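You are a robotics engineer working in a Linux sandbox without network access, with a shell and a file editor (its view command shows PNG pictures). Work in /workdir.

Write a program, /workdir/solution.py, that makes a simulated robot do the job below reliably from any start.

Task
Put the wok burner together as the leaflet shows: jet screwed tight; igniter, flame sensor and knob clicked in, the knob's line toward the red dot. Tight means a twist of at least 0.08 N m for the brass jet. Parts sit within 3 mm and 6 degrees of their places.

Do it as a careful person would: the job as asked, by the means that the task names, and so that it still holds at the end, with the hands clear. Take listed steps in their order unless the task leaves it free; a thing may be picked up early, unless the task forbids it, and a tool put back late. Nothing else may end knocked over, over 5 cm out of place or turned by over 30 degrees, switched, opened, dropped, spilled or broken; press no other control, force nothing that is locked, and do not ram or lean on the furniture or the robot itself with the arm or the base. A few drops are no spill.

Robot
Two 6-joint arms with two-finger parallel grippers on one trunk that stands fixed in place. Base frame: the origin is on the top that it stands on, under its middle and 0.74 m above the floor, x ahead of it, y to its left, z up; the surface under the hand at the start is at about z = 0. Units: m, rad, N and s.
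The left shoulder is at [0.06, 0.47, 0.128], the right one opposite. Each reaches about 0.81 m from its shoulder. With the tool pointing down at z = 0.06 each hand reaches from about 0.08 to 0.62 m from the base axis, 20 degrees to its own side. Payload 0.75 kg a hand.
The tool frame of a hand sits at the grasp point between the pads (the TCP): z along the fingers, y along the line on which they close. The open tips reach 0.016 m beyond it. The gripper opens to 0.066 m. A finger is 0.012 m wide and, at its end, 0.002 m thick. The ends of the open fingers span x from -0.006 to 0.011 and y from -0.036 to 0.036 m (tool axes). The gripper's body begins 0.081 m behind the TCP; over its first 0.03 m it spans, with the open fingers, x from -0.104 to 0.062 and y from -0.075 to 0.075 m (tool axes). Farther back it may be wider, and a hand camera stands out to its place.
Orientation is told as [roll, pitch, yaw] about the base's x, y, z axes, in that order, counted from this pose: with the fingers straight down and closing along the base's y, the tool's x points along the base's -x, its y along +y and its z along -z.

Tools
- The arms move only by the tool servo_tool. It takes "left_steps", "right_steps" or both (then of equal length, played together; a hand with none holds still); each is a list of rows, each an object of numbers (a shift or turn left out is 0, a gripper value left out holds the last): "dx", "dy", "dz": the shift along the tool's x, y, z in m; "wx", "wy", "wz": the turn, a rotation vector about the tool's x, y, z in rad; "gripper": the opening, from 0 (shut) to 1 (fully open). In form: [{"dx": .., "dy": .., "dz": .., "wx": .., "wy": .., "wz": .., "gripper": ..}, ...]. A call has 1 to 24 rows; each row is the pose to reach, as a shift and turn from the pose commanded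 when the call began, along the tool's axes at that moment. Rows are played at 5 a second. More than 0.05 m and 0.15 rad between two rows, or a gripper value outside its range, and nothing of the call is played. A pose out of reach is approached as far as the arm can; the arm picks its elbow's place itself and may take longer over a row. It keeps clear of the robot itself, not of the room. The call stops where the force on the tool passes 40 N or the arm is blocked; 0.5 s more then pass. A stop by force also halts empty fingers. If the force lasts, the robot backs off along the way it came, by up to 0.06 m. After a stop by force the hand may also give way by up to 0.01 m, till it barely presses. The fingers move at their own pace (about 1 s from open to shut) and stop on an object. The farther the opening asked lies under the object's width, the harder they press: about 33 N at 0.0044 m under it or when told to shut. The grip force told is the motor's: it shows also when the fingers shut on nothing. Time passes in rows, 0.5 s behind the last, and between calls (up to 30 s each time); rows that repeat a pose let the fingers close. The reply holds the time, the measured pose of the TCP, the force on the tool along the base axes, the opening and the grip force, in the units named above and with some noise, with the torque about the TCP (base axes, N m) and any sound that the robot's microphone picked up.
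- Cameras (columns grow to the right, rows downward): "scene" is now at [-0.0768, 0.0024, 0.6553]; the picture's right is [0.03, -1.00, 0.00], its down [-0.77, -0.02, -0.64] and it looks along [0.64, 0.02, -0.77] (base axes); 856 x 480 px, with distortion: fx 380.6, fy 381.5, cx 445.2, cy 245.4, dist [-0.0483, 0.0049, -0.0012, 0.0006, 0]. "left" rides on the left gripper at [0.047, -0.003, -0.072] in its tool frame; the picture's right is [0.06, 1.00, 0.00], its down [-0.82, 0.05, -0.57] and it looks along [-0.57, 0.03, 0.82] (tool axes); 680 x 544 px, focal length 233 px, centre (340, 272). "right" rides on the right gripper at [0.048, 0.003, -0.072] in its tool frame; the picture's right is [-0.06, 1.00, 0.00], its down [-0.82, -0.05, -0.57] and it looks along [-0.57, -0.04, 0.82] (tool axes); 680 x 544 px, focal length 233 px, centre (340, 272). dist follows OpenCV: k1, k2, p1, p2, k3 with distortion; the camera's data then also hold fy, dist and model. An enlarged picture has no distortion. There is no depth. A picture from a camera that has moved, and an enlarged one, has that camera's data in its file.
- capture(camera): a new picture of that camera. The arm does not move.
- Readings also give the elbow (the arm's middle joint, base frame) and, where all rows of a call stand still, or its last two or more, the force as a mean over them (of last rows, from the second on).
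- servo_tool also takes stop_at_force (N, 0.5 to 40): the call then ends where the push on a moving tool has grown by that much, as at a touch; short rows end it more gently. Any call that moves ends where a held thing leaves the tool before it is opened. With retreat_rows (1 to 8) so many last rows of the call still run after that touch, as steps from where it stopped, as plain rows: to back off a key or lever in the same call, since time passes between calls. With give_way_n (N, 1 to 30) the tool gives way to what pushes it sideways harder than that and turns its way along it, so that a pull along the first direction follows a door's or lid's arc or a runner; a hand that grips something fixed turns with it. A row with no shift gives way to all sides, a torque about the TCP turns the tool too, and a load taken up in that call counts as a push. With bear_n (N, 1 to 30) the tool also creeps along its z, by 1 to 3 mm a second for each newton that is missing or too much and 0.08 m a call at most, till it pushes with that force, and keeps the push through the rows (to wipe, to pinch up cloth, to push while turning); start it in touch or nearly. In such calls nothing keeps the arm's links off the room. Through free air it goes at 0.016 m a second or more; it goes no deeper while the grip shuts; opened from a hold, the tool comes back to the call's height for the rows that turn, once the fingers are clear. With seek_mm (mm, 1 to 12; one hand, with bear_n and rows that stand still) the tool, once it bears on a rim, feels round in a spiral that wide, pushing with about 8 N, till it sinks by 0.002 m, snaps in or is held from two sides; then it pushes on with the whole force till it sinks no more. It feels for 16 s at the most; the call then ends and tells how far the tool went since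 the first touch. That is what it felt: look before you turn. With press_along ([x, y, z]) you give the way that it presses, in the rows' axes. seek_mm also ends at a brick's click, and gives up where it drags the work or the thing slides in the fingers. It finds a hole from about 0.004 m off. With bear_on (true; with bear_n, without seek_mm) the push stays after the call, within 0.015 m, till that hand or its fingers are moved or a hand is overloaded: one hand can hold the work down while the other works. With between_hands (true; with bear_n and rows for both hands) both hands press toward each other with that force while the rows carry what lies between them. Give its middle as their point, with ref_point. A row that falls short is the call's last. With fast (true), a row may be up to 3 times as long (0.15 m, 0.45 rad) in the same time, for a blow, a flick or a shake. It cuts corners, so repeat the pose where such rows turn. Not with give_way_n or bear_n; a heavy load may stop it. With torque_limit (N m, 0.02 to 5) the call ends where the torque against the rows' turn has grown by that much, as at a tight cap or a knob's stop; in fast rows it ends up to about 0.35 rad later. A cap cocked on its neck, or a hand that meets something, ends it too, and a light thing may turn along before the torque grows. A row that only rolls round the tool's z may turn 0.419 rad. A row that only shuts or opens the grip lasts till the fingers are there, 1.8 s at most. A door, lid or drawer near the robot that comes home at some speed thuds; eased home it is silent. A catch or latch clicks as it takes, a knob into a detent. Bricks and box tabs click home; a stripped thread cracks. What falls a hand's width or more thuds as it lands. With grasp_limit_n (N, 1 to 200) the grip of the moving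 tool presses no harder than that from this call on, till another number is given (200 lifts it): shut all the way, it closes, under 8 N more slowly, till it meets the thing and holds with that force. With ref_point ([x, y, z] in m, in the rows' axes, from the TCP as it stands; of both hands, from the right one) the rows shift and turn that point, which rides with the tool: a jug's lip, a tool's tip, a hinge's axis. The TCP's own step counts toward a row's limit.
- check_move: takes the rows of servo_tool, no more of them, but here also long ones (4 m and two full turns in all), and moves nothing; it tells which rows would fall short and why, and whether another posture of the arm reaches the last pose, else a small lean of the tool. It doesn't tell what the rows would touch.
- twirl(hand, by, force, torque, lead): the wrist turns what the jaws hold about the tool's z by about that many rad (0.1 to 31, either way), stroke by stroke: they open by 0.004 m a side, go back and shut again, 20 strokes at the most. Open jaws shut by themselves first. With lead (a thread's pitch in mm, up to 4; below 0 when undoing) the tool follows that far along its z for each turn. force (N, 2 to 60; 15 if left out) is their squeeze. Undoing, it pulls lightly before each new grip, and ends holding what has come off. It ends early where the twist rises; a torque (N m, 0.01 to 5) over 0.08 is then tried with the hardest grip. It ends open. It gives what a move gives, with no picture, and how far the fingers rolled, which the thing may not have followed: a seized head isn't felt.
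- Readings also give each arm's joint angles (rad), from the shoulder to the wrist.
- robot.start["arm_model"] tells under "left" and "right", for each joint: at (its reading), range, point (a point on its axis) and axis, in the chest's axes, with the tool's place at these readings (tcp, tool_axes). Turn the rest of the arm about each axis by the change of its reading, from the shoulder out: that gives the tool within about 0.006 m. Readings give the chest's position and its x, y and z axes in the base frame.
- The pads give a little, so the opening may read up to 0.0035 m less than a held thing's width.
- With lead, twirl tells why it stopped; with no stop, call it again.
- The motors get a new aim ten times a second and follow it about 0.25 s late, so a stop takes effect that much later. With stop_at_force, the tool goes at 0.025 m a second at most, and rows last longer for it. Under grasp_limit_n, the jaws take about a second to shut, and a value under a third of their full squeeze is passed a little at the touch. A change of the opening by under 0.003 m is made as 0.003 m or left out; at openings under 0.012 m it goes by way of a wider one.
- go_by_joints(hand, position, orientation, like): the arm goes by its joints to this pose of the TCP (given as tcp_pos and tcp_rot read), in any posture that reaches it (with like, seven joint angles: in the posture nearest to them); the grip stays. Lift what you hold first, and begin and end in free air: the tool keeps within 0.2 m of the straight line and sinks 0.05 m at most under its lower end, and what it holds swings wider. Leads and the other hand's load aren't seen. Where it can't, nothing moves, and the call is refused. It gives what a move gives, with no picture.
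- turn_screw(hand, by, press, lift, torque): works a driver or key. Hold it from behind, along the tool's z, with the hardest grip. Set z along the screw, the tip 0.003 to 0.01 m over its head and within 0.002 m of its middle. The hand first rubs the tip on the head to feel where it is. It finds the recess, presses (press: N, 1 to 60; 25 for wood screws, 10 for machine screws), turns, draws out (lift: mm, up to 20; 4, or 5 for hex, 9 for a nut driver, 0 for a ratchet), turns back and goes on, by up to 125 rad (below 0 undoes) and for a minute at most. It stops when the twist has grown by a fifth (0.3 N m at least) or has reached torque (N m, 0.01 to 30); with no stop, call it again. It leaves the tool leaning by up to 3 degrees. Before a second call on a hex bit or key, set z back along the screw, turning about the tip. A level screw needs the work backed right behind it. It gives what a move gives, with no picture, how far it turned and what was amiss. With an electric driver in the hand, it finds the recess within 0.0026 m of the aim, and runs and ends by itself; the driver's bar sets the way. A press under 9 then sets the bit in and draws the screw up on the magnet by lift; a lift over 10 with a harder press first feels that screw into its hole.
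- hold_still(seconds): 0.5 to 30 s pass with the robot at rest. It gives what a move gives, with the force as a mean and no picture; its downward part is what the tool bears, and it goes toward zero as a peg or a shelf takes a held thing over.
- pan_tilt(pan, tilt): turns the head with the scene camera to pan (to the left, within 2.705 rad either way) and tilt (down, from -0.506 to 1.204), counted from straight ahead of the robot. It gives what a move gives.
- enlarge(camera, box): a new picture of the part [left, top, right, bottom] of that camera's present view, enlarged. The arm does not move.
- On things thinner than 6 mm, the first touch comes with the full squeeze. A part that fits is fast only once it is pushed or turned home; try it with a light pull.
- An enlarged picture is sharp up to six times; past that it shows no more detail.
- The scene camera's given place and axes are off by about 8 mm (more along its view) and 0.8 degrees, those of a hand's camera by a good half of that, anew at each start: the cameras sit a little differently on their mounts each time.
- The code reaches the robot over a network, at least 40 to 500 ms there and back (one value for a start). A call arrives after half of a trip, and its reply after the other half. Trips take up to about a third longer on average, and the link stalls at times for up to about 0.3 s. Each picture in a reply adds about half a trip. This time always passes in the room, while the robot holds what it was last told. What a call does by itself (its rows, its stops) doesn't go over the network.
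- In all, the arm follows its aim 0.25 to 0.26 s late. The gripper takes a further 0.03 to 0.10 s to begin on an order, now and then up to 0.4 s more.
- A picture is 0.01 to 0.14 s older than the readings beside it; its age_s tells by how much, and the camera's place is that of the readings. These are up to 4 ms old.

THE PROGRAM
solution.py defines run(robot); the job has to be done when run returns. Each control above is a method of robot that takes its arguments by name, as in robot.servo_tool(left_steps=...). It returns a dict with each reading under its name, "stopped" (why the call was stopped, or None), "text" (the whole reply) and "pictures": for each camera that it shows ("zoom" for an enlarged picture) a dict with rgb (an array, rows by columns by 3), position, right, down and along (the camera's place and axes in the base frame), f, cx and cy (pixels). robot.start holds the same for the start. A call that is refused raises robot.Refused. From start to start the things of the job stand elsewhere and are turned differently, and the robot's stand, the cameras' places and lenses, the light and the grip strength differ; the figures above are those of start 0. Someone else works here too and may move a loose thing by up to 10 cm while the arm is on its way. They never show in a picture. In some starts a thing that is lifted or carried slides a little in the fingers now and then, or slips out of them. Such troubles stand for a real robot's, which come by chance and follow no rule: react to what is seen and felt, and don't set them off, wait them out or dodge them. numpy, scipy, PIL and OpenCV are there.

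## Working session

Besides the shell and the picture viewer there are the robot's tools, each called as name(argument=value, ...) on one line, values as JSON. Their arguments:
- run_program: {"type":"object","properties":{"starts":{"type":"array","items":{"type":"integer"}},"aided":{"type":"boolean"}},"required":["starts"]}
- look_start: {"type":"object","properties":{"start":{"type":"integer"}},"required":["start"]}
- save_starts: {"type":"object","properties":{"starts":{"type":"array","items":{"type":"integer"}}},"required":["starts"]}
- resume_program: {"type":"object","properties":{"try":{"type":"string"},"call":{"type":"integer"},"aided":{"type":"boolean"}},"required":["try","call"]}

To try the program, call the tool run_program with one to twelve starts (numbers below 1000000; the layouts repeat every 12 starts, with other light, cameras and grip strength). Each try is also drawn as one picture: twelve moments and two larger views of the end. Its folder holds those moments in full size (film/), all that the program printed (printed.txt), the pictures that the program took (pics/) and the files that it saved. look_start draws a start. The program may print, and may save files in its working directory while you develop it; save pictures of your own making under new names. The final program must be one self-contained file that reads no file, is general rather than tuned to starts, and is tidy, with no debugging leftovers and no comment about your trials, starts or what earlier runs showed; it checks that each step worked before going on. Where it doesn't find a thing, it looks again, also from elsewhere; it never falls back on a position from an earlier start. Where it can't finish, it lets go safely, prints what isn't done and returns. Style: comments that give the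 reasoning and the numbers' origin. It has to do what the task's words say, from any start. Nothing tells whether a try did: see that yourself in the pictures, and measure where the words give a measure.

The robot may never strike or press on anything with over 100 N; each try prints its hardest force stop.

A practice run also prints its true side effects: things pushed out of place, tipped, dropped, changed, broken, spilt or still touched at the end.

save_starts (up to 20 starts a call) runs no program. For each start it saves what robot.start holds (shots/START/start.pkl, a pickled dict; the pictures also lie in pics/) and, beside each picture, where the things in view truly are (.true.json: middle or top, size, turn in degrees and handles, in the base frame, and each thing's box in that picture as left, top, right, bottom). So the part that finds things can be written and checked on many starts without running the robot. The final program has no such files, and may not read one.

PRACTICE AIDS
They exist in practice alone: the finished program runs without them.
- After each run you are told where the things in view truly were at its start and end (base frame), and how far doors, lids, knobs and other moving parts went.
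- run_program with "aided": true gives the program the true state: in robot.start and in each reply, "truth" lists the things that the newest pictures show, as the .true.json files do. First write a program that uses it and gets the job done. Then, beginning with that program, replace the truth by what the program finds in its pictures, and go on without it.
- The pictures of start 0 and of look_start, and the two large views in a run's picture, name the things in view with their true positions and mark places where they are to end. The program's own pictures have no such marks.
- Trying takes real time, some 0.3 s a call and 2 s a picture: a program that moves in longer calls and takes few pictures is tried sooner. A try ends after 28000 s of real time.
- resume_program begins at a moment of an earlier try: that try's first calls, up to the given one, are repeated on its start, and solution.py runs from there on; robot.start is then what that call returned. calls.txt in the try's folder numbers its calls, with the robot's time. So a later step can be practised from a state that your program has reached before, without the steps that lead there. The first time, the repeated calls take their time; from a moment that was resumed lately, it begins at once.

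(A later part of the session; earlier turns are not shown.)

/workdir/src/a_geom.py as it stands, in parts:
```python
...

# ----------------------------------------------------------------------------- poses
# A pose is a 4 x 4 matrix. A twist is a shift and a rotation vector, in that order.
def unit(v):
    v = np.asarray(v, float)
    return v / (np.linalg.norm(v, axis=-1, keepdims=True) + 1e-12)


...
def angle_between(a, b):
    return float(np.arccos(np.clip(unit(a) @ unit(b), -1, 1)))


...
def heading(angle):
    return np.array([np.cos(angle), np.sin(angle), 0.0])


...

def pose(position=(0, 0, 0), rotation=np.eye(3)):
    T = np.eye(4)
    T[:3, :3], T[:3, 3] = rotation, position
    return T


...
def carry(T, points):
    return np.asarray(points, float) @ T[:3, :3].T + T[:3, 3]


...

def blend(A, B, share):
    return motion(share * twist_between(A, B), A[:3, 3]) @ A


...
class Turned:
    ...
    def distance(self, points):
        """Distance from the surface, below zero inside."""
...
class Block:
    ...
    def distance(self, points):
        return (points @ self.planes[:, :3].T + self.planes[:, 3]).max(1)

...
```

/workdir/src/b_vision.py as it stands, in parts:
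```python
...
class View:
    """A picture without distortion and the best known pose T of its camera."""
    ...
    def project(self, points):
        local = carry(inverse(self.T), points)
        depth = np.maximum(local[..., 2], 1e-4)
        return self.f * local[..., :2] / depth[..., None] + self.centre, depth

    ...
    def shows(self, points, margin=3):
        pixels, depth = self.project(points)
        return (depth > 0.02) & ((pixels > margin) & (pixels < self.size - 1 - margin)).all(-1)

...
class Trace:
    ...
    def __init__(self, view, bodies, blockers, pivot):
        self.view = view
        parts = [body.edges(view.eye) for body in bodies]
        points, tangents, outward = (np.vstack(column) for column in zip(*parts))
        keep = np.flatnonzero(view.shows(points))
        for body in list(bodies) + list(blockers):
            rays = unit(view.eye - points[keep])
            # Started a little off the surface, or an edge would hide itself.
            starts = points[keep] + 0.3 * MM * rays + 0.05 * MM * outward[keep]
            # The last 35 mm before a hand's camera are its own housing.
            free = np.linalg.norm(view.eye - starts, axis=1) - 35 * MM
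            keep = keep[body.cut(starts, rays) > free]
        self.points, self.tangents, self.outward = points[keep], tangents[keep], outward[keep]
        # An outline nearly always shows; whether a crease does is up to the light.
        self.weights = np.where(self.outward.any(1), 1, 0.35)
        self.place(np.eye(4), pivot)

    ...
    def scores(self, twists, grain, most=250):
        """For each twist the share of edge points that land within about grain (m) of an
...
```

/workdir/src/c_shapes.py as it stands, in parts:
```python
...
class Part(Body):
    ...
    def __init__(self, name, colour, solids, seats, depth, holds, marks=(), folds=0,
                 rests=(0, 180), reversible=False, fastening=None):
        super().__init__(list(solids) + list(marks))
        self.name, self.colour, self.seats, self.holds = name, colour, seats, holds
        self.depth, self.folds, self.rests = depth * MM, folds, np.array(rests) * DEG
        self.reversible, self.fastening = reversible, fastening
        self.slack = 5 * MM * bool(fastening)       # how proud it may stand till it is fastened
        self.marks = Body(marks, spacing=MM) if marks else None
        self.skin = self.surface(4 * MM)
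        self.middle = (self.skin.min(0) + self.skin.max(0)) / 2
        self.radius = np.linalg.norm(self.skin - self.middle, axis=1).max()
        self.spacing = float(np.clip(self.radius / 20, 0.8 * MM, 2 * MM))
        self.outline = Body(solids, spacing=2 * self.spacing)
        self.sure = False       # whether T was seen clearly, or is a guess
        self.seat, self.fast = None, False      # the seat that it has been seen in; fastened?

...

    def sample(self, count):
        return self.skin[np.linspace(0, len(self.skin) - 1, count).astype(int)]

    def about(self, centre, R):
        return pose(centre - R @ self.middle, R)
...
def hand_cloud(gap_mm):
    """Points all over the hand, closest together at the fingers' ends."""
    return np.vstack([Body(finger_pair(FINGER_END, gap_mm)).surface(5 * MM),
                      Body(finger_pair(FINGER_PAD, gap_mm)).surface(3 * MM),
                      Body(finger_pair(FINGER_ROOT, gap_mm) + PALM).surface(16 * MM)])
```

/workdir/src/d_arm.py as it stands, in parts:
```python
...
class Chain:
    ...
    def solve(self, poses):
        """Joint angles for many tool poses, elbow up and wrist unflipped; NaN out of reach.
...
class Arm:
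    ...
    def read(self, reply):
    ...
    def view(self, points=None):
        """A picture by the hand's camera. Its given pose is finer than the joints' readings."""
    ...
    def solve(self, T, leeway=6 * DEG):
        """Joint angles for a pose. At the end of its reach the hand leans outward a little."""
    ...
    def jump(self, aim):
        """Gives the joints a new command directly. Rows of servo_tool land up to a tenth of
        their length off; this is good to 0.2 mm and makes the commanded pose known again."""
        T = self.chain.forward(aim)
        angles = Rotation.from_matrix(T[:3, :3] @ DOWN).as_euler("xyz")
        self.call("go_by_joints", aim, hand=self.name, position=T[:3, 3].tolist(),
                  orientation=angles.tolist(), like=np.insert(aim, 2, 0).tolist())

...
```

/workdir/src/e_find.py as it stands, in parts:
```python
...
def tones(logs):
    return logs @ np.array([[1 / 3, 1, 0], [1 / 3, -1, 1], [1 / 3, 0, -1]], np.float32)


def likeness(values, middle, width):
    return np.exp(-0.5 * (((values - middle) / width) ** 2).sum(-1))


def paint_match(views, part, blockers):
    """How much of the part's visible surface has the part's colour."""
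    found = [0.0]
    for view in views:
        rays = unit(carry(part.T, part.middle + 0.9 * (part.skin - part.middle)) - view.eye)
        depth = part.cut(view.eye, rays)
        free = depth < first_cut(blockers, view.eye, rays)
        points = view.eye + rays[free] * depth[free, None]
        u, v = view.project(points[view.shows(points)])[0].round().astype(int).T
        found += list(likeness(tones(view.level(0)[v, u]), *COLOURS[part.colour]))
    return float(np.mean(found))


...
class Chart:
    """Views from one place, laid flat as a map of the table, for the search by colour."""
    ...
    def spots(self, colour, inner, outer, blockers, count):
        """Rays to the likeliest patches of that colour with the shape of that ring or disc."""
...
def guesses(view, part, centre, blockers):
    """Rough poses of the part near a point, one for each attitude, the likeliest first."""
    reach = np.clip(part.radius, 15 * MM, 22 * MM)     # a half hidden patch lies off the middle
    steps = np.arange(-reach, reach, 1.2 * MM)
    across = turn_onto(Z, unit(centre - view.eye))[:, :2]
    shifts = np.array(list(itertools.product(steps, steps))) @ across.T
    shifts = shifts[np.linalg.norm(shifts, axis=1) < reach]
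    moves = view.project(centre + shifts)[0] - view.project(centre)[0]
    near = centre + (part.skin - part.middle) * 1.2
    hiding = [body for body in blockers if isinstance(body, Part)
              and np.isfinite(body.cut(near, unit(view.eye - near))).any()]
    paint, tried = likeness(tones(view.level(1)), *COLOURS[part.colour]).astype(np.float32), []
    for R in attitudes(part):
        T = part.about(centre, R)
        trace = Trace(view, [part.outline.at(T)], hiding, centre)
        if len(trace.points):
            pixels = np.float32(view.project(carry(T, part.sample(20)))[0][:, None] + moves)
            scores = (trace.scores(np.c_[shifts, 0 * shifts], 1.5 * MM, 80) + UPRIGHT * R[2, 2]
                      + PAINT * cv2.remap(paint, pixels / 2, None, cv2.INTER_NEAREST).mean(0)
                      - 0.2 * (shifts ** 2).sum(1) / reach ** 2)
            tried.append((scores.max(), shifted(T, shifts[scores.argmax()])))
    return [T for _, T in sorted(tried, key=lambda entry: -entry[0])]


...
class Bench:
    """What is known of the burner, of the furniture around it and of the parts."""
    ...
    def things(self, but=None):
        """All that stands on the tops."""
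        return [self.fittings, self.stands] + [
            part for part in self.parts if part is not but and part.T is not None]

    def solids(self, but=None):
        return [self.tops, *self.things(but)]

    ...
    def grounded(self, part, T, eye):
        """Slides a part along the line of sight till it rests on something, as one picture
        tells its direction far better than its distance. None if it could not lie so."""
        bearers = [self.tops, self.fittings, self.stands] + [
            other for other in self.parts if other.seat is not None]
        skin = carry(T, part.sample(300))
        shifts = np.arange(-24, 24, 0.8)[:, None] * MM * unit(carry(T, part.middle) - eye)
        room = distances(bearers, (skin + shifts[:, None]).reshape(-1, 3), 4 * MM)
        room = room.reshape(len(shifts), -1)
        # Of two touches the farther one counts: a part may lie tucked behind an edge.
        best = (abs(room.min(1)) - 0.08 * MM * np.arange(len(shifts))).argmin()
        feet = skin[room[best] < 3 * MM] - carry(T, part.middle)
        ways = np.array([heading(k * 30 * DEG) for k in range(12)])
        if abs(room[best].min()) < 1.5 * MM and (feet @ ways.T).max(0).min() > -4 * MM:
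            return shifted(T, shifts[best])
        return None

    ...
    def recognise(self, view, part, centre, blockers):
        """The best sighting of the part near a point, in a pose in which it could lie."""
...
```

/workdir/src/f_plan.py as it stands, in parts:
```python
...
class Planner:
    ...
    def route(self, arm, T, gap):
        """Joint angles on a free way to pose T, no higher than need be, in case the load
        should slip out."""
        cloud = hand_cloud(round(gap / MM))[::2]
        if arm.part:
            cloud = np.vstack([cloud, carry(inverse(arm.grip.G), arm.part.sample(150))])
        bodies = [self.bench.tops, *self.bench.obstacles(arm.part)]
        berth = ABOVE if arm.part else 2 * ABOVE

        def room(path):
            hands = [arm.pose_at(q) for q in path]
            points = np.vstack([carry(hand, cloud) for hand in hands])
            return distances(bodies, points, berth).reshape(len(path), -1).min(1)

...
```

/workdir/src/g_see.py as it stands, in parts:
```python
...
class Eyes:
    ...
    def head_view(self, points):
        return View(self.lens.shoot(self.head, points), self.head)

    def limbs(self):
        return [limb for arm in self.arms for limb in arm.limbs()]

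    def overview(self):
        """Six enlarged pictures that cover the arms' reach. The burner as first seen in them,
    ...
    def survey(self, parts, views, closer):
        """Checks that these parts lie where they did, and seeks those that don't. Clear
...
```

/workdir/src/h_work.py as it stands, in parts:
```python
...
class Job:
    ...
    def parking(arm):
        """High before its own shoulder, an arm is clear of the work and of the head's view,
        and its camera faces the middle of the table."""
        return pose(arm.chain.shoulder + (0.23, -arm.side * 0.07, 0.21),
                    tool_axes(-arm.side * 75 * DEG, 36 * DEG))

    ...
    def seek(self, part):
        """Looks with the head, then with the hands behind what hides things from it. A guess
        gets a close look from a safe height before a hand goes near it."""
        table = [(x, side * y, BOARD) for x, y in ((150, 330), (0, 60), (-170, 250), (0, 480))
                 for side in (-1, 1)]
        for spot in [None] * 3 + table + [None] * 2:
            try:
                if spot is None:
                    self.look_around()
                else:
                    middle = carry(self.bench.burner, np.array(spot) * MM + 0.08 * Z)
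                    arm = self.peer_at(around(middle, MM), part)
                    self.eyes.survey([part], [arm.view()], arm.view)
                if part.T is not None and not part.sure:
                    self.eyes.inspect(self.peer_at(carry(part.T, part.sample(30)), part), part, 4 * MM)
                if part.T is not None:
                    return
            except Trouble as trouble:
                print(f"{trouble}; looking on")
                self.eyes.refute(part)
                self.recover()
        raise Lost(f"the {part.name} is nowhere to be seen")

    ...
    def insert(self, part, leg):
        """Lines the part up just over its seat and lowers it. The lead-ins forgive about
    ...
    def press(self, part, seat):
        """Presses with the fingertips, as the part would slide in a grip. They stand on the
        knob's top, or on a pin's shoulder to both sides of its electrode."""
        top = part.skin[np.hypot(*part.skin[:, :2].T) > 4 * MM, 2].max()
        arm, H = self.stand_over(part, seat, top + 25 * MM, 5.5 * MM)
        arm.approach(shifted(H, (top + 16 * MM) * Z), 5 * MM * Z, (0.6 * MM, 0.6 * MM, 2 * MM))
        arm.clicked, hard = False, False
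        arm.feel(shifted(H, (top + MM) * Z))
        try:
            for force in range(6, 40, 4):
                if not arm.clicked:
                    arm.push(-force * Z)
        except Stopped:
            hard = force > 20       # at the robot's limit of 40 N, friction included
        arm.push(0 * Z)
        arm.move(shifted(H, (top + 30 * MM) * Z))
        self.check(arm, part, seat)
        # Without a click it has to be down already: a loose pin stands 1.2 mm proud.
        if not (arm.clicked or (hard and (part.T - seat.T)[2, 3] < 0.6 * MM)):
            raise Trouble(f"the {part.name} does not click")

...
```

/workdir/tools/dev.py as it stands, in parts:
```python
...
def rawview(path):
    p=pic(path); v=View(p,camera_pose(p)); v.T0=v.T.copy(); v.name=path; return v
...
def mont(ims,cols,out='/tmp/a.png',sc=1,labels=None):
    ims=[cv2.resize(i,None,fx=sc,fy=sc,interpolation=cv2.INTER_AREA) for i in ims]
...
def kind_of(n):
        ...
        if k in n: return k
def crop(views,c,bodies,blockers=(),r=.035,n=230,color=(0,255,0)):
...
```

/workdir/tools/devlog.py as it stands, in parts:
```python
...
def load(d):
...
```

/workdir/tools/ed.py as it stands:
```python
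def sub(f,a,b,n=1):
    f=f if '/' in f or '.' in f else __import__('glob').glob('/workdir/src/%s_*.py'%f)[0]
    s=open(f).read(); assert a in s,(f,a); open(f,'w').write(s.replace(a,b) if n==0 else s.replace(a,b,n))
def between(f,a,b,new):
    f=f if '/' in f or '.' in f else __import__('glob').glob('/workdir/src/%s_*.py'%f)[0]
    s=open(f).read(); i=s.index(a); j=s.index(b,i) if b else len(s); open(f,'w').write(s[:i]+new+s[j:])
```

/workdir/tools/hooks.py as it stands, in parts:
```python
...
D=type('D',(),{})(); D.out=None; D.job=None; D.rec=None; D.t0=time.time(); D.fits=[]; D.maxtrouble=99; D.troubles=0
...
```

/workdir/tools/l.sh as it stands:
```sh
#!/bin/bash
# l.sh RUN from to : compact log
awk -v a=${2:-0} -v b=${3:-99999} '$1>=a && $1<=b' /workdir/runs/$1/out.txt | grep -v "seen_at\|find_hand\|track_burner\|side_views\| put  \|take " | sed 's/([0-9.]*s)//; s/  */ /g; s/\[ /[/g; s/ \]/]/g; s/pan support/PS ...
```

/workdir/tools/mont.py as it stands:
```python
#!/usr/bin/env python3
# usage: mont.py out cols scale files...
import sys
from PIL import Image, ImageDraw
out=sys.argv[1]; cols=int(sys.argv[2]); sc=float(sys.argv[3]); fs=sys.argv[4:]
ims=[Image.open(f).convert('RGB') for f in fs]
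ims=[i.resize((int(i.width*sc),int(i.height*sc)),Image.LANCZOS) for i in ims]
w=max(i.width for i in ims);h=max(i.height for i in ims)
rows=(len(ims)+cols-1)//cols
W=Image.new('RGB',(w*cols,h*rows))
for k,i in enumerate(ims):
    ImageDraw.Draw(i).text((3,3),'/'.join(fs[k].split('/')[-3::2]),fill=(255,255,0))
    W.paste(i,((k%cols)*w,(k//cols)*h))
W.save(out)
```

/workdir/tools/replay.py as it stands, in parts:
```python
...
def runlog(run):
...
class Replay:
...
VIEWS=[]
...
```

```bash
cd /workdir && cat > /tmp/q2.py <<'E'
__name__='x'; exec(open('/workdir/tools/replay.py').read())
out=pickle.load(open('runs/026_start133/probe.pkl','rb'))
arm=Job(Replay('024_start133',0)).arms[1]
bad=np.array(['no clear' in o[3] for o in out]); short=np.array(['short' in o[3] for o in out]); d=np.array([o[2] for o in out])
A,B,C=[np.full((500,500,3),255,np.uint8) for _ in range(3)]
for im in A,B,C:
    im[::50]=200; im[:,::50]=200
for (H,q,dd,t),b,s in zip(out,bad,short):
    p=carry(H,hand_cloud(66)); arm.q=q; up=arm.limbs()[2].distance(p,.2).min()
    if not s:
        r=np.hypot(*(p-arm.chain.shoulder)[:,:2].T); u=(r*2500).astype(int); v=(450-p[:,2]*2500).astype(int); k=(u<500)&(v>=0)&(v<500); A[v[k],u[k]]=(0,120,0)
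        low=p[:,2]<.02; u=(p[low,0]*2500-100).astype(int); v=(-(p[low,1]+.3)*2500).astype(int); k=(u<500)&(u>=0)&(v>=0)&(v<500); C[v[k],u[k]]=(0,120,0)
    cv2.circle(B,(int(200+dd*5000),int(400-up*2500)),3,(255,0,0) if b else (200,200,0) if s else (0,150,0),-1)
mont([A,B,C],3)
E
python3 /tmp/q2.py
```

```text
(no output)
```

View /tmp/a.png

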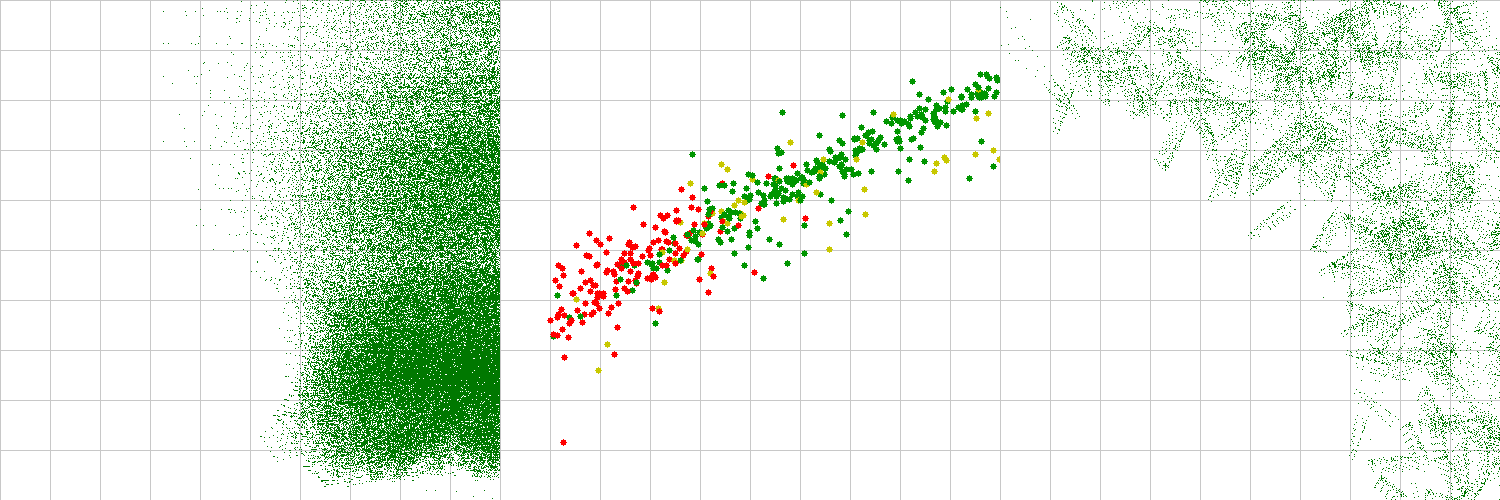

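```bash
cd /workdir && cat > /tmp/q3.py <<'E'
__name__='x'; exec(open('/workdir/tools/replay.py').read())
ims=[]
for run in ('024_start134','024_start141','024_start143'):
    L,files,recs=runlog(run)
    t=[t for t in L[0][3]['truth'] if 'sensor' in t['name']]; print(run,t)
    c=np.array(t[0]['centre'])
    vs=[rawview(f) for n in sorted(files) if 3<n<12 for f in files[n]]
    ims.append(crop(vs,c,[],r=.05,n=400))
    vs=[rawview(f) for n in sorted(files) if n>100 and L[n][2].get('camera')=='right' for f in files[n]]
    vs=[v for v in vs if v.shows(c,30)]; vs.sort(key=lambda v:-v.f/v.project(c)[1])
    for v in (vs+vs)[:2]: ims.append(crop([v],c,[],r=.05,n=400))
    ims+= [ims[-1]*0]*(-len(ims)%3)
mont(ims,3)
E
python3 /tmp/q3.py
```

```text
024_start134 [{'name': 'copper flame sensor', 'centre': [0.175, -0.347, 0.005], 'size': [0.012, 0.012, 0.041], 'yaw': 48.0, 'tilt': 90, 'foot_top_z': [-0.001, 0.011]}]
024_start141 [{'name': 'copper flame sensor', 'centre': [0.2, -0.401, 0.006], 'size': [0.012, 0.012, 0.041], 'yaw': -142.0, 'tilt': 90, 'foot_top_z': [0.0, 0.012]}]
024_start143 [{'name': 'copper flame sensor', 'centre': [0.154, -0.372, -0.003], 'size': [0.012, 0.012, 0.041], 'yaw': -178.0, 'tilt': 90, 'foot_top_z': [-0.009, 0.003]}]
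```

View /tmp/a.png

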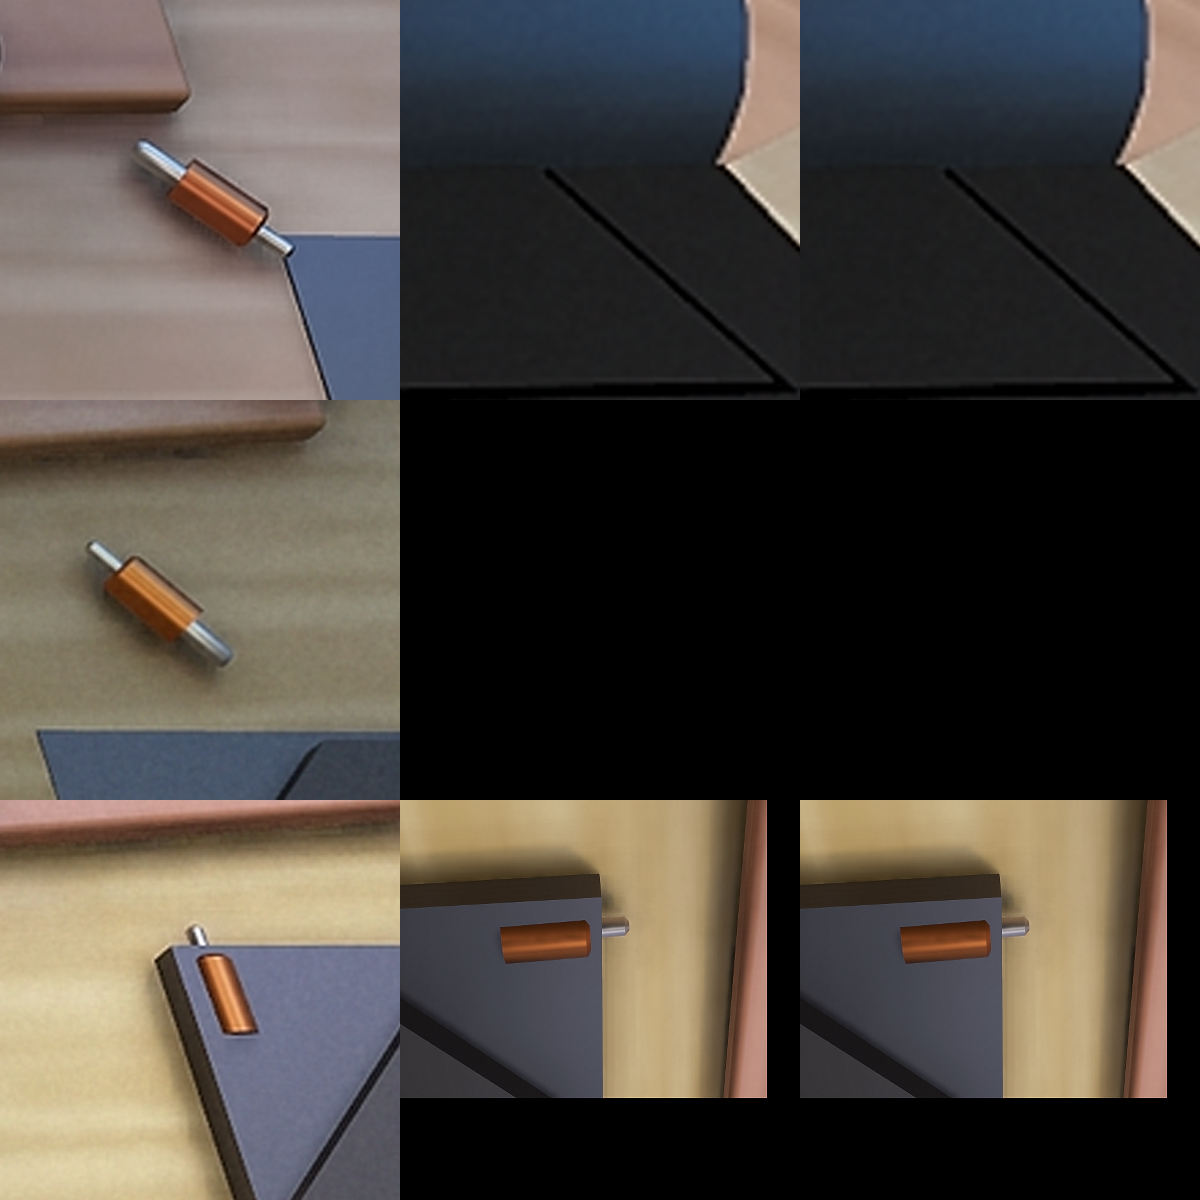

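```bash
cd /workdir && cat > tools/first.py <<'E'
# dev: the first overview of a logged run
__name__='x'; exec(open('/workdir/tools/replay.py').read())
def first(run):
    D.robot=R=Replay(run,0); D.out=open('/dev/null','w'); D.rec=None; D.job=job=Job(R)
    B=[t for t in R.start.get('truth',[]) if 'base' in t['name']]
    D.base=np.array(B[0]['centre'])+.0125*heading((B[0]['yaw']+90)*DEG)+[0,0,.013]; D.truth=R.start['truth']
    for a in job.arms: a.jump(a.solve(job.parking(a))); a.parked=True
    views=job.eyes.overview(); job.bench=job.eyes.bench; D.out=sys.stdout; R.truth=D.truth; VIEWS.clear()
    job.eyes.head_view=lambda pts:min(views,key=lambda v:abs(v.project(np.mean(pts,0))[0]/v.size-.5).max())
    return job,views
def true_centre(job,kind):
    return [np.array(t['centre'])-D.base+job.bench.stands.T[:3,3] for t in D.truth if kind_of(t['name'])==kind][0]
E
cat > /tmp/q4.py <<'E'
exec(open('/workdir/tools/first.py').read())
ims=[]
for run in sys.argv[1:]:
    job,views=first(run); b=job.bench; part=b.parts[2]; c=true_centre(job,'sensor'); ch=Chart(views,b.tops); hid=job.eyes.limbs()
    k=np.unravel_index((unit(ch.points-ch.eye)@unit(c-ch.eye)).argmax(),ch.odd.shape); sl=(slice(k[0]-3,k[0]+4),slice(k[1]-3,k[1]+4))
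    print(run,'odd',ch.odd[sl].mean(),'like',likeness(ch.tones[sl],*COLOURS['copper']).mean(),'tone',ch.tones[k],[np.isfinite(x.cut(ch.eye,unit([c-ch.eye])))[0] for x in b.feet+hid])
    sp=ch.spots('copper',-3*MM,8*MM,[*b.things(part),b.bounds,*b.feet,*hid],12); print([(round(float(m),2),round(angle_between(r,c-ch.eye)*800)) for m,r in sp])
    v=job.eyes.head_view([c]); s=b.recognise(v,part,c,b.solids(part)+hid); print(s and (s.merit,s.paint))
E
python3 /tmp/q4.py 024_start1{32,33,34,35,36,37,38,39,40,41,42,43}
```

```text
024_start132 odd 0.99990845 like 0.2098844260207089 tone [3.79 0.43 0.34] [np.False_, np.False_, np.False_, np.False_, np.False_, np.False_, np.False_, np.False_, np.False_, np.False_]
[(0.33, 357), (0.3, 306), (0.29, 7), (0.27, 267), (0.22, 237), (0.2, 210), (0.2, 280), (0.18, 134), (0.17, 195), (0.14, 182), (0.14, 133), (0.13, 283)]
(np.float64(0.5734169824867333), 0.25161970788532206)
024_start133 odd 0.93855083 like 0.4605435739702713 tone [5.07 0.4  0.2 ] [np.False_, np.False_, np.False_, np.False_, np.False_, np.False_, np.False_, np.False_, np.False_, np.False_]
[(0.32, 244), (0.29, 296), (0.29, 7), (0.27, 267), (0.25, 248), (0.22, 624), (0.18, 240), (0.18, 102), (0.17, 713), (0.16, 188), (0.16, 125), (0.14, 60)]
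(np.float64(0.5169684227790013), 0.34576895069830915)
024_start134 odd 0.5839273 like 0.28768730064722003 tone [4.86 0.17 0.05] [np.False_, np.False_, np.False_, np.False_, np.False_, np.False_, np.False_, np.False_, np.False_, np.False_]
[(0.44, 7), (0.3, 223), (0.19, 387), (0.15, 300), (0.14, 340), (0.14, 281), (0.13, 302), (0.13, 296), (0.12, 149), (0.11, 272), (0.11, 238), (0.1, 102)]
(np.float64(0.32434234868352463), 0.3199269899251074)
024_start135 odd 0.9999104 like 0.5517102876308635 tone [4.87 0.42 0.38] [np.False_, np.False_, np.False_, np.False_, np.False_, np.False_, np.False_, np.False_, np.False_, np.False_]
[(0.44, 184), (0.43, 2), (0.3, 163), (0.2, 261), (0.17, 778), (0.16, 214), (0.16, 708), (0.15, 725), (0.15, 152), (0.13, 750), (0.13, 176), (0.13, 724)]
(np.float64(0.43809661920010323), 0.412204481924606)
024_start136 odd 0.93037266 like 0.5025201642066013 tone [5.02 0.42 0.28] [np.False_, np.False_, np.False_, np.False_, np.False_, np.False_, np.False_, np.False_, np.False_, np.False_]
[(0.34, 87), (0.27, 212), (0.27, 619), (0.25, 210), (0.23, 5), (0.22, 170), (0.21, 166), (0.2, 265), (0.2, 152), (0.19, 230), (0.18, 270), (0.16, 111)]
(np.float64(0.5607180080087015), 0.301842029875272)
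024_start137 odd 0.9826614 like 0.602067068835705 tone [4.75 0.45 0.39] [np.False_, np.False_, np.False_, np.False_, np.False_, np.False_, np.False_, np.False_, np.False_, np.False_]
[(0.44, 2), (0.37, 317), (0.18, 265), (0.18, 370), (0.14, 323), (0.14, 283), (0.12, 851), (0.12, 296), (0.12, 253), (0.11, 143), (0.1, 132), (0.1, 293)]
(np.float64(0.4592309877145448), 0.40931239812008385)
024_start138 odd 0.9941765 like 0.5917996980127634 tone [4.9  0.41 0.29] [np.False_, np.False_, np.False_, np.False_, np.False_, np.False_, np.False_, np.False_, np.False_, np.False_]
[(0.42, 2), (0.25, 95), (0.25, 320), (0.24, 283), (0.22, 258), (0.22, 282), (0.21, 196), (0.18, 245), (0.15, 63), (0.15, 230), (0.14, 219), (0.13, 548)]
(np.float64(0.5295894716977051), 0.3894170771968372)
024_start139 odd 0.9062708 like 0.38395668294386565 tone [4.81 0.36 0.22] [np.False_, np.False_, np.False_, np.False_, np.False_, np.False_, np.False_, np.False_, np.False_, np.False_]
[(0.28, 3), (0.24, 299), (0.17, 257), (0.17, 226), (0.13, 761), (0.13, 181), (0.11, 102), (0.1, 210), (0.1, 147), (0.1, 768), (0.1, 782), (0.1, 786)]
(np.float64(0.5412872426226474), 0.21694693749119554)
024_start140 odd 0.8236035 like 0.5377243349582144 tone [5.03 0.28 0.26] [np.False_, np.False_, np.False_, np.False_, np.False_, np.False_, np.False_, np.False_, np.False_, np.False_]
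[(0.49, 2), (0.24, 313), (0.18, 284), (0.17, 269), (0.14, 723), (0.14, 688), (0.13, 185), (0.13, 200), (0.12, 79), (0.12, 673), (0.12, 265), (0.12, 738)]
(np.float64(0.5709423924819258), 0.4171832627481982)
024_start141 odd 0.9181348 like 0.5512940868169942 tone [4.97 0.35 0.49] [np.False_, np.False_, np.False_, np.False_, np.False_, np.False_, np.False_, np.False_, np.False_, np.False_]
[(0.47, 2), (0.15, 301), (0.13, 171), (0.11, 339), (0.11, 303), (0.11, 741), (0.1, 273), (0.1, 756), (0.09, 801), (0.09, 51), (0.09, 791), (0.08, 808)]
(np.float64(0.3122958618775488), 0.33793559958976477)
024_start142 odd 0.9158692 like 0.46934991710227464 tone [5.18 0.3  0.14] [np.False_, np.False_, np.False_, np.False_, np.False_, np.False_, np.False_, np.False_, np.False_, np.False_]
[(0.37, 2), (0.32, 288), (0.28, 367), (0.21, 316), (0.19, 272), (0.17, 85), (0.16, 270), (0.15, 144), (0.15, 851), (0.15, 299), (0.15, 212), (0.15, 704)]
(np.float64(0.521214234625447), 0.31052833364599336)
024_start143 odd 0.757197 like 0.4186598161647117 tone [4.58 0.41 0.35] [np.False_, np.False_, np.False_, np.False_, np.False_, np.False_, np.False_, np.False_, np.False_, np.False_]
[(0.35, 2), (0.29, 81), (0.23, 301), (0.21, 231), (0.21, 331), (0.2, 206), (0.17, 224), (0.16, 278), (0.13, 84), (0.12, 268), (0.11, 157), (0.11, 562)]
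(np.float64(0.29318622633707647), 0.10290365847188526)
```

```bash
cd /workdir && cat > /tmp/q5.py <<'E'
exec(open('/workdir/tools/first.py').read())
ims=[]
for run in sys.argv[1:]:
    job,views=first(run); b=job.bench; part=b.parts[2]; c=true_centre(job,'sensor'); hid=job.eyes.limbs()
    L,files,_=runlog(run)
    vs=[View(pic(f),job.eyes.head) for n in sorted(files) if 3<n<45 and L[n][2].get('camera')=='scene' for f in files[n]]
    v=max([v for v in vs if v.shows(c,60)],key=lambda v:v.f); print(run,v.f/v.project(c)[1]/1000,'px/mm',v.size)
    bl=b.solids(part)+hid; D.fits.clear(); s=b.recognise(v,part,c,bl); print(s and (s.merit,s.paint),np.array(D.fits).T)
    ims.append(crop([v],c,[part.at(s.T)],bl,r=.03,n=330))
    for T in guesses(v,part,c,bl)[:3]: ims.append(crop([v],c,[part.at(T)],bl,r=.03,n=330))
mont(ims,4)
E
python3 /tmp/q5.py 024_start1{34,41,37}
```

```text
024_start134 3.3339303680250554 px/mm [856 479]
(np.float64(0.24222493033881556), 0.30854506948379457) [[  0.08   0.17   0.21   0.26]
 [173.   155.   158.   174.  ]]
024_start141 3.2797025876484 px/mm [856 479]
(np.float64(0.21059665489746593), 0.32107450776548885) [[  0.23   0.23   0.15   0.18]
 [175.   137.   179.   166.  ]]
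024_start137 2.9594046401759115 px/mm [856 479]
(np.float64(0.5809082089537102), 0.3721541294801811) [[  0.45   0.46   0.32   0.44   0.59   0.6    0.33]
 [142.   140.   162.   180.   178.   172.   161.  ]]
```

View /tmp/a.png

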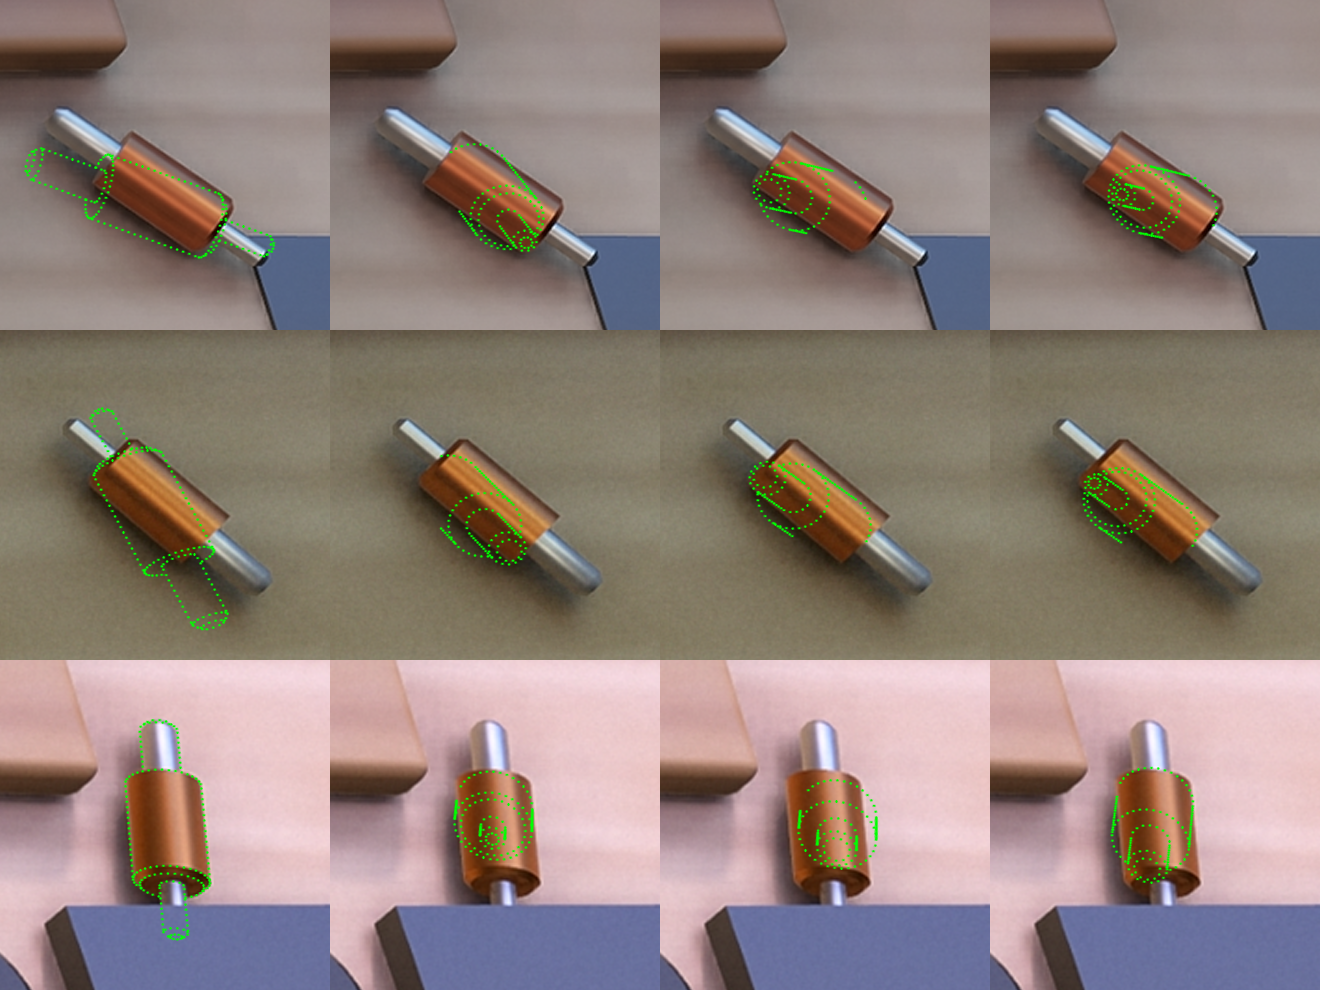

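```bash
cd /workdir && cat > /tmp/e1.py <<'E'
import sys; sys.path.insert(0,'/workdir/tools')
from ed import *
# --- vision
sub('b','''        # An outline nearly always shows; whether a crease does is up to the light.
        self.weights = np.where(self.outward.any(1), 1, 0.35)
''','''        # An edge counts by its length in the picture. An outline nearly always shows;
        # whether a crease does is up to the light.
        lengths = np.linalg.norm(np.cross(self.tangents, unit(self.points - view.eye)), axis=1)
        self.weights = lengths * np.where(self.outward.any(1), 1, 0.35) + 1e-6
''')
sub('c','''        self.middle = (self.skin.min''','''        self.coat = self.skin[np.hypot(*self.skin[:, :2].T) > 4 * MM]       # but for bare steel pins
        self.middle = (self.skin.min''')
sub('c','''    def sample(self, count):
        return self.skin[np.linspace(0, len(self.skin) - 1, count).astype(int)]

''','')
sub('a','''def pose(position''','''def sample(points, count):
    return points[np.linspace(0, len(points) - 1, count).astype(int)]


def pose(position''')
between('a','def blend(','# ------------','')
sub('e','0.9 * (part.skin - part.middle)','0.9 * (part.coat - part.middle)')
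sub('e','part.sample(20)','sample(part.coat, 20)')
sub('e','part.sample(300)','sample(part.skin, 300)')
sub('f','arm.part.sample(150)','sample(arm.part.skin, 150)')
sub('h','part.sample(30)','sample(part.skin, 30)')
sub('h','part.skin[np.hypot(*part.skin[:, :2].T) > 4 * MM, 2].max()','part.coat[:, 2].max()')
sub('e','''            tried.append((scores.max(), shifted''','''            lean = abs(part.rests - angle_between(R[:, 2], Z)).min()
            tried.append((scores.max() - 0.15 * lean, shifted''')
E
python3 /tmp/e1.py
python3 - <<'E'
import sys; sys.path.insert(0,'/workdir/tools')
from ed import *
sub('tools/first.py',"    job.eyes.head_view=lambda pts:min(views,key=lambda v:abs(v.project(np.mean(pts,0))[0]/v.size-.5).max())\n","""    L,files,_=runlog(run); end=[e[0] for e in L if e[1]=='servo_tool'][0]
    vs=views+[View(pic(f),job.eyes.head) for n in sorted(files) if 10<n<end and L[n][2].get('camera')=='scene' for f in files[n]]
    def hv(pts):
        c=np.mean(pts,0); ok=[v for v in vs if v.shows(c+.7*(pts-c)).all()]
        return max(ok,key=lambda v:v.f) if ok else min(views,key=lambda v:abs(v.project(c)[0]/v.size-.5).max())
    job.eyes.head_view=hv
""")
E
cat > /tmp/s1.py <<'E'
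exec(open('/workdir/tools/first.py').read())
_s=Bench.search
def s(self,chart,part,*a):
    r=_s(self,chart,part,*a); M[part.name]=['%.2f/%.2f'%(x.merit,x.paint) for x in r[:2]]; return r
Bench.search=s
for run in sys.argv[1:]:
    M={}; job,views=first(run); print(run,end=' ')
    job.eyes.survey(job.bench.parts,views,job.eyes.head_view); print('     ',' '.join('%s:%s'%(k.split()[-1][:3],','.join(v)) for k,v in M.items()))
E
(python3 /tmp/s1.py 024_start1{32,33,34,35,36,37} > /tmp/o1 &  python3 /tmp/s1.py 024_start1{38,39,40,41,42,43} > /tmp/o2; wait); cat /tmp/o1 /tmp/o2 | sed 's/\( [01]\.[0-9]*\/[0-9]\+\)\+ (/ (/'
```

```text
024_start132   10     0 survey flame sensor? ERR [ 4.2 -2.4 -0.4] tilt 114/114 (22.1s) 
      rin:0.83/0.52 rin:0.85/0.50 hea:0.79/0.77 tub:0.80/0.54 dis:0.79/0.57 bez:0.80/0.87 cro:0.79/0.42 ign:0.64/0.61 sen:0.61/0.39 kno:0.81/0.51 jet:0.88/0.63
024_start133   10     0 survey jet? ERR [-0.1 -1.  -0.7] tilt 180/180; igniter? ERR [1.6 0.2 0.2] tilt 90/90; flame sensor? ERR [ 2.  -0.5 -0.2] tilt 91/90 (27.7s) 
      rin:0.74/0.44 rin:0.82/0.64 hea:0.75/0.76 tub:0.76/0.51 dis:0.67/0.54 bez:0.78/0.85 cro:0.82/0.34 ign:0.61/0.56 sen:0.57/0.41 kno:0.77/0.45 jet:0.46/0.43,0.32/0.27
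024_start134   10     0 survey igniter? ERR [-2.   2.  -0.1] tilt 90/90; flame sensor? ERR [-4.5  2.8 -0.2] tilt 90/90 (15.8s) 
      rin:0.81/0.48 rin:0.87/0.71 hea:0.78/0.74 tub:0.81/0.54 dis:0.75/0.53 bez:0.81/0.64 cro:0.76/0.39 ign:0.59/0.64 sen:0.61/0.48 kno:0.82/0.32 jet:0.86/0.66
024_start135   10     0 survey igniter? ERR [-1.1  2.4 -0.1] tilt 90/90; flame sensor? ERR [-2.1  0.7  0.3] tilt 82/82; centre disc? ERR [-1.8  0.6 -0.5] tilt 0/0 (19.9s) 
      rin:0.77/0.60 rin:0.84/0.81 hea:0.78/0.48 tub:0.76/0.39 dis:0.55/0.32 bez:0.82/0.46 cro:0.83/0.43 ign:0.55/0.47 sen:0.60/0.53 kno:0.88/0.18,0.34/0.24 jet:0.73/0.52
024_start136   10     0 survey flame sensor? ERR [-3.4  2.2 -0.5] tilt 90/90 (23.1s) 
      rin:0.75/0.39 rin:0.87/0.49 hea:0.75/0.61 tub:0.80/0.27 dis:0.65/0.43 bez:0.79/0.70 cro:0.85/0.24 ign:0.66/0.47 sen:0.56/0.30 kno:0.83/0.23 jet:0.86/0.41
024_start137   10     0 survey igniter? ERR [-0.2  0.3  0. ] tilt 90/90; flame sensor? ERR [-0.7 -0.1 -0.2] tilt 90/90 (16.3s) 
      rin:0.75/0.62 rin:0.83/0.77 hea:0.76/0.59 tub:0.82/0.41 dis:0.74/0.43 bez:0.80/0.61 cro:0.77/0.37 ign:0.60/0.50 sen:0.58/0.54 kno:0.86/0.27,0.31/0.63 jet:0.88/0.50
024_start138   10     0 survey igniter? ERR [-3.9  1.1 -0.1] tilt 90/90; flame sensor? ERR [-4.   2.2 -0. ] tilt 92/90 (14.6s) 
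      rin:0.81/0.28,0.45/0.17 rin:0.90/0.54 hea:0.76/0.73 tub:0.73/0.52 dis:0.75/0.57 bez:0.80/0.68 cro:0.79/0.36 ign:0.61/0.51 sen:0.57/0.52 kno:0.86/0.47 jet:0.89/0.69
024_start139   10     0 survey igniter? ERR [-2.3  0.6  0. ] tilt 90/90 (16.6s) 
      rin:0.81/0.60 rin:0.87/0.68 hea:0.77/0.66 tub:0.81/0.59 dis:0.82/0.51 bez:0.81/0.46 cro:0.88/0.28 ign:0.60/0.45 sen:0.64/0.39 kno:0.81/0.30 jet:0.85/0.68
024_start140   10     0 survey igniter? ERR [-1.9  2.2  1.9] tilt 96/90; flame sensor? ERR [-2.7  1.8  0.1] tilt 90/90; centre disc? ERR [-5.6 -0.8  1.3] tilt 31/30 (17.2s) 
      rin:0.79/0.56 rin:0.87/0.80 hea:0.76/0.77 tub:0.74/0.54 dis:0.40/0.52 bez:0.82/0.83 cro:0.80/0.39 ign:0.55/0.59 sen:0.61/0.60 kno:0.82/0.42,0.34/0.42 jet:0.88/0.60
024_start141   10     0 survey igniter? ERR [-1.4  0.6  0. ] tilt 90/90; flame sensor? ERR [-1.4  0.9 -0.4] tilt 90/90 (16.6s) 
      rin:0.75/0.55 rin:0.84/0.67 hea:0.75/0.75 tub:0.77/0.52 dis:0.74/0.64 bez:0.80/0.81 cro:0.85/0.55,0.85/0.55 ign:0.57/0.48 sen:0.60/0.50 kno:0.87/0.33 jet:0.83/0.57
024_start142   10     0 survey igniter? ERR [-0.9  1.4  0.5] tilt 90/90; flame sensor? ERR [-1.   1.2 -0.2] tilt 89/90 (17.6s) 
      rin:0.80/0.42 rin:0.85/0.35 hea:0.77/0.74 tub:0.83/0.52 dis:0.73/0.53 bez:0.81/0.57 cro:0.77/0.37 ign:0.59/0.65 sen:0.56/0.44 kno:0.79/0.43 jet:0.84/0.64
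024_start143   10     0 survey igniter? ERR [-0.5  0.3 -0.1] tilt 91/90; flame sensor? NONE (26.3s) 
      rin:0.79/0.50 rin:0.87/0.63 hea:0.78/0.72 tub:0.83/0.44 dis:0.75/0.56,0.32/0.20 bez:0.76/0.46 cro:0.84/0.21,0.45/0.24 ign:0.61/0.51 sen: kno:0.88/0.27 jet:0.89/0.58
```

```bash
cd /workdir && python3 /tmp/q5.py 024_start143 023_start143 && cp /tmp/a.png /tmp/b.png && tools/l.sh 024_start143 255 262 && python3 tools/replay.py 024_start143 260 && python3 tools/mont.py /tmp/c.png 1 1 /tmp/b.png /tmp/a.png
```

```text
024_start143 2.9226302661876 px/mm [856 479]
(np.float64(0.23103113801785613), 0.3349425865368498) [[  0.24   0.2    0.23   0.26]
 [174.   167.   163.   141.  ]]
023_start143 1.473602194432944 px/mm [856 479]
(np.float64(0.3090033123028927), 0.33187709614111527) [[  0.32   0.18   0.31   0.29]
 [174.   165.   161.   168.  ]]
 257 307 survey flame sensor? ERR [1.8 0.5 0.1] tilt 90/90 0.32/165 
 259 320 travel right miss [-0.3 -0.7 1.1 0.1 0.1 0.5] 
 260 320 inspect flame sensor none 0.09/176 !!the flame sensor is not where it was seen
 260 320 RECOVER Trouble: the flame sensor is not where it was seen
 261 322 jaws F[0.9, 2.0, -1.5] gap 66.0 
 260     0 inspect flame sensor none 0.41/97 0.23/136 0.19/175 0.38/176 0.41/157 0.23/148 (0.9s)  !!the flame sensor is not where it was seen
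TROUBLE the flame sensor is not where it was seen
```

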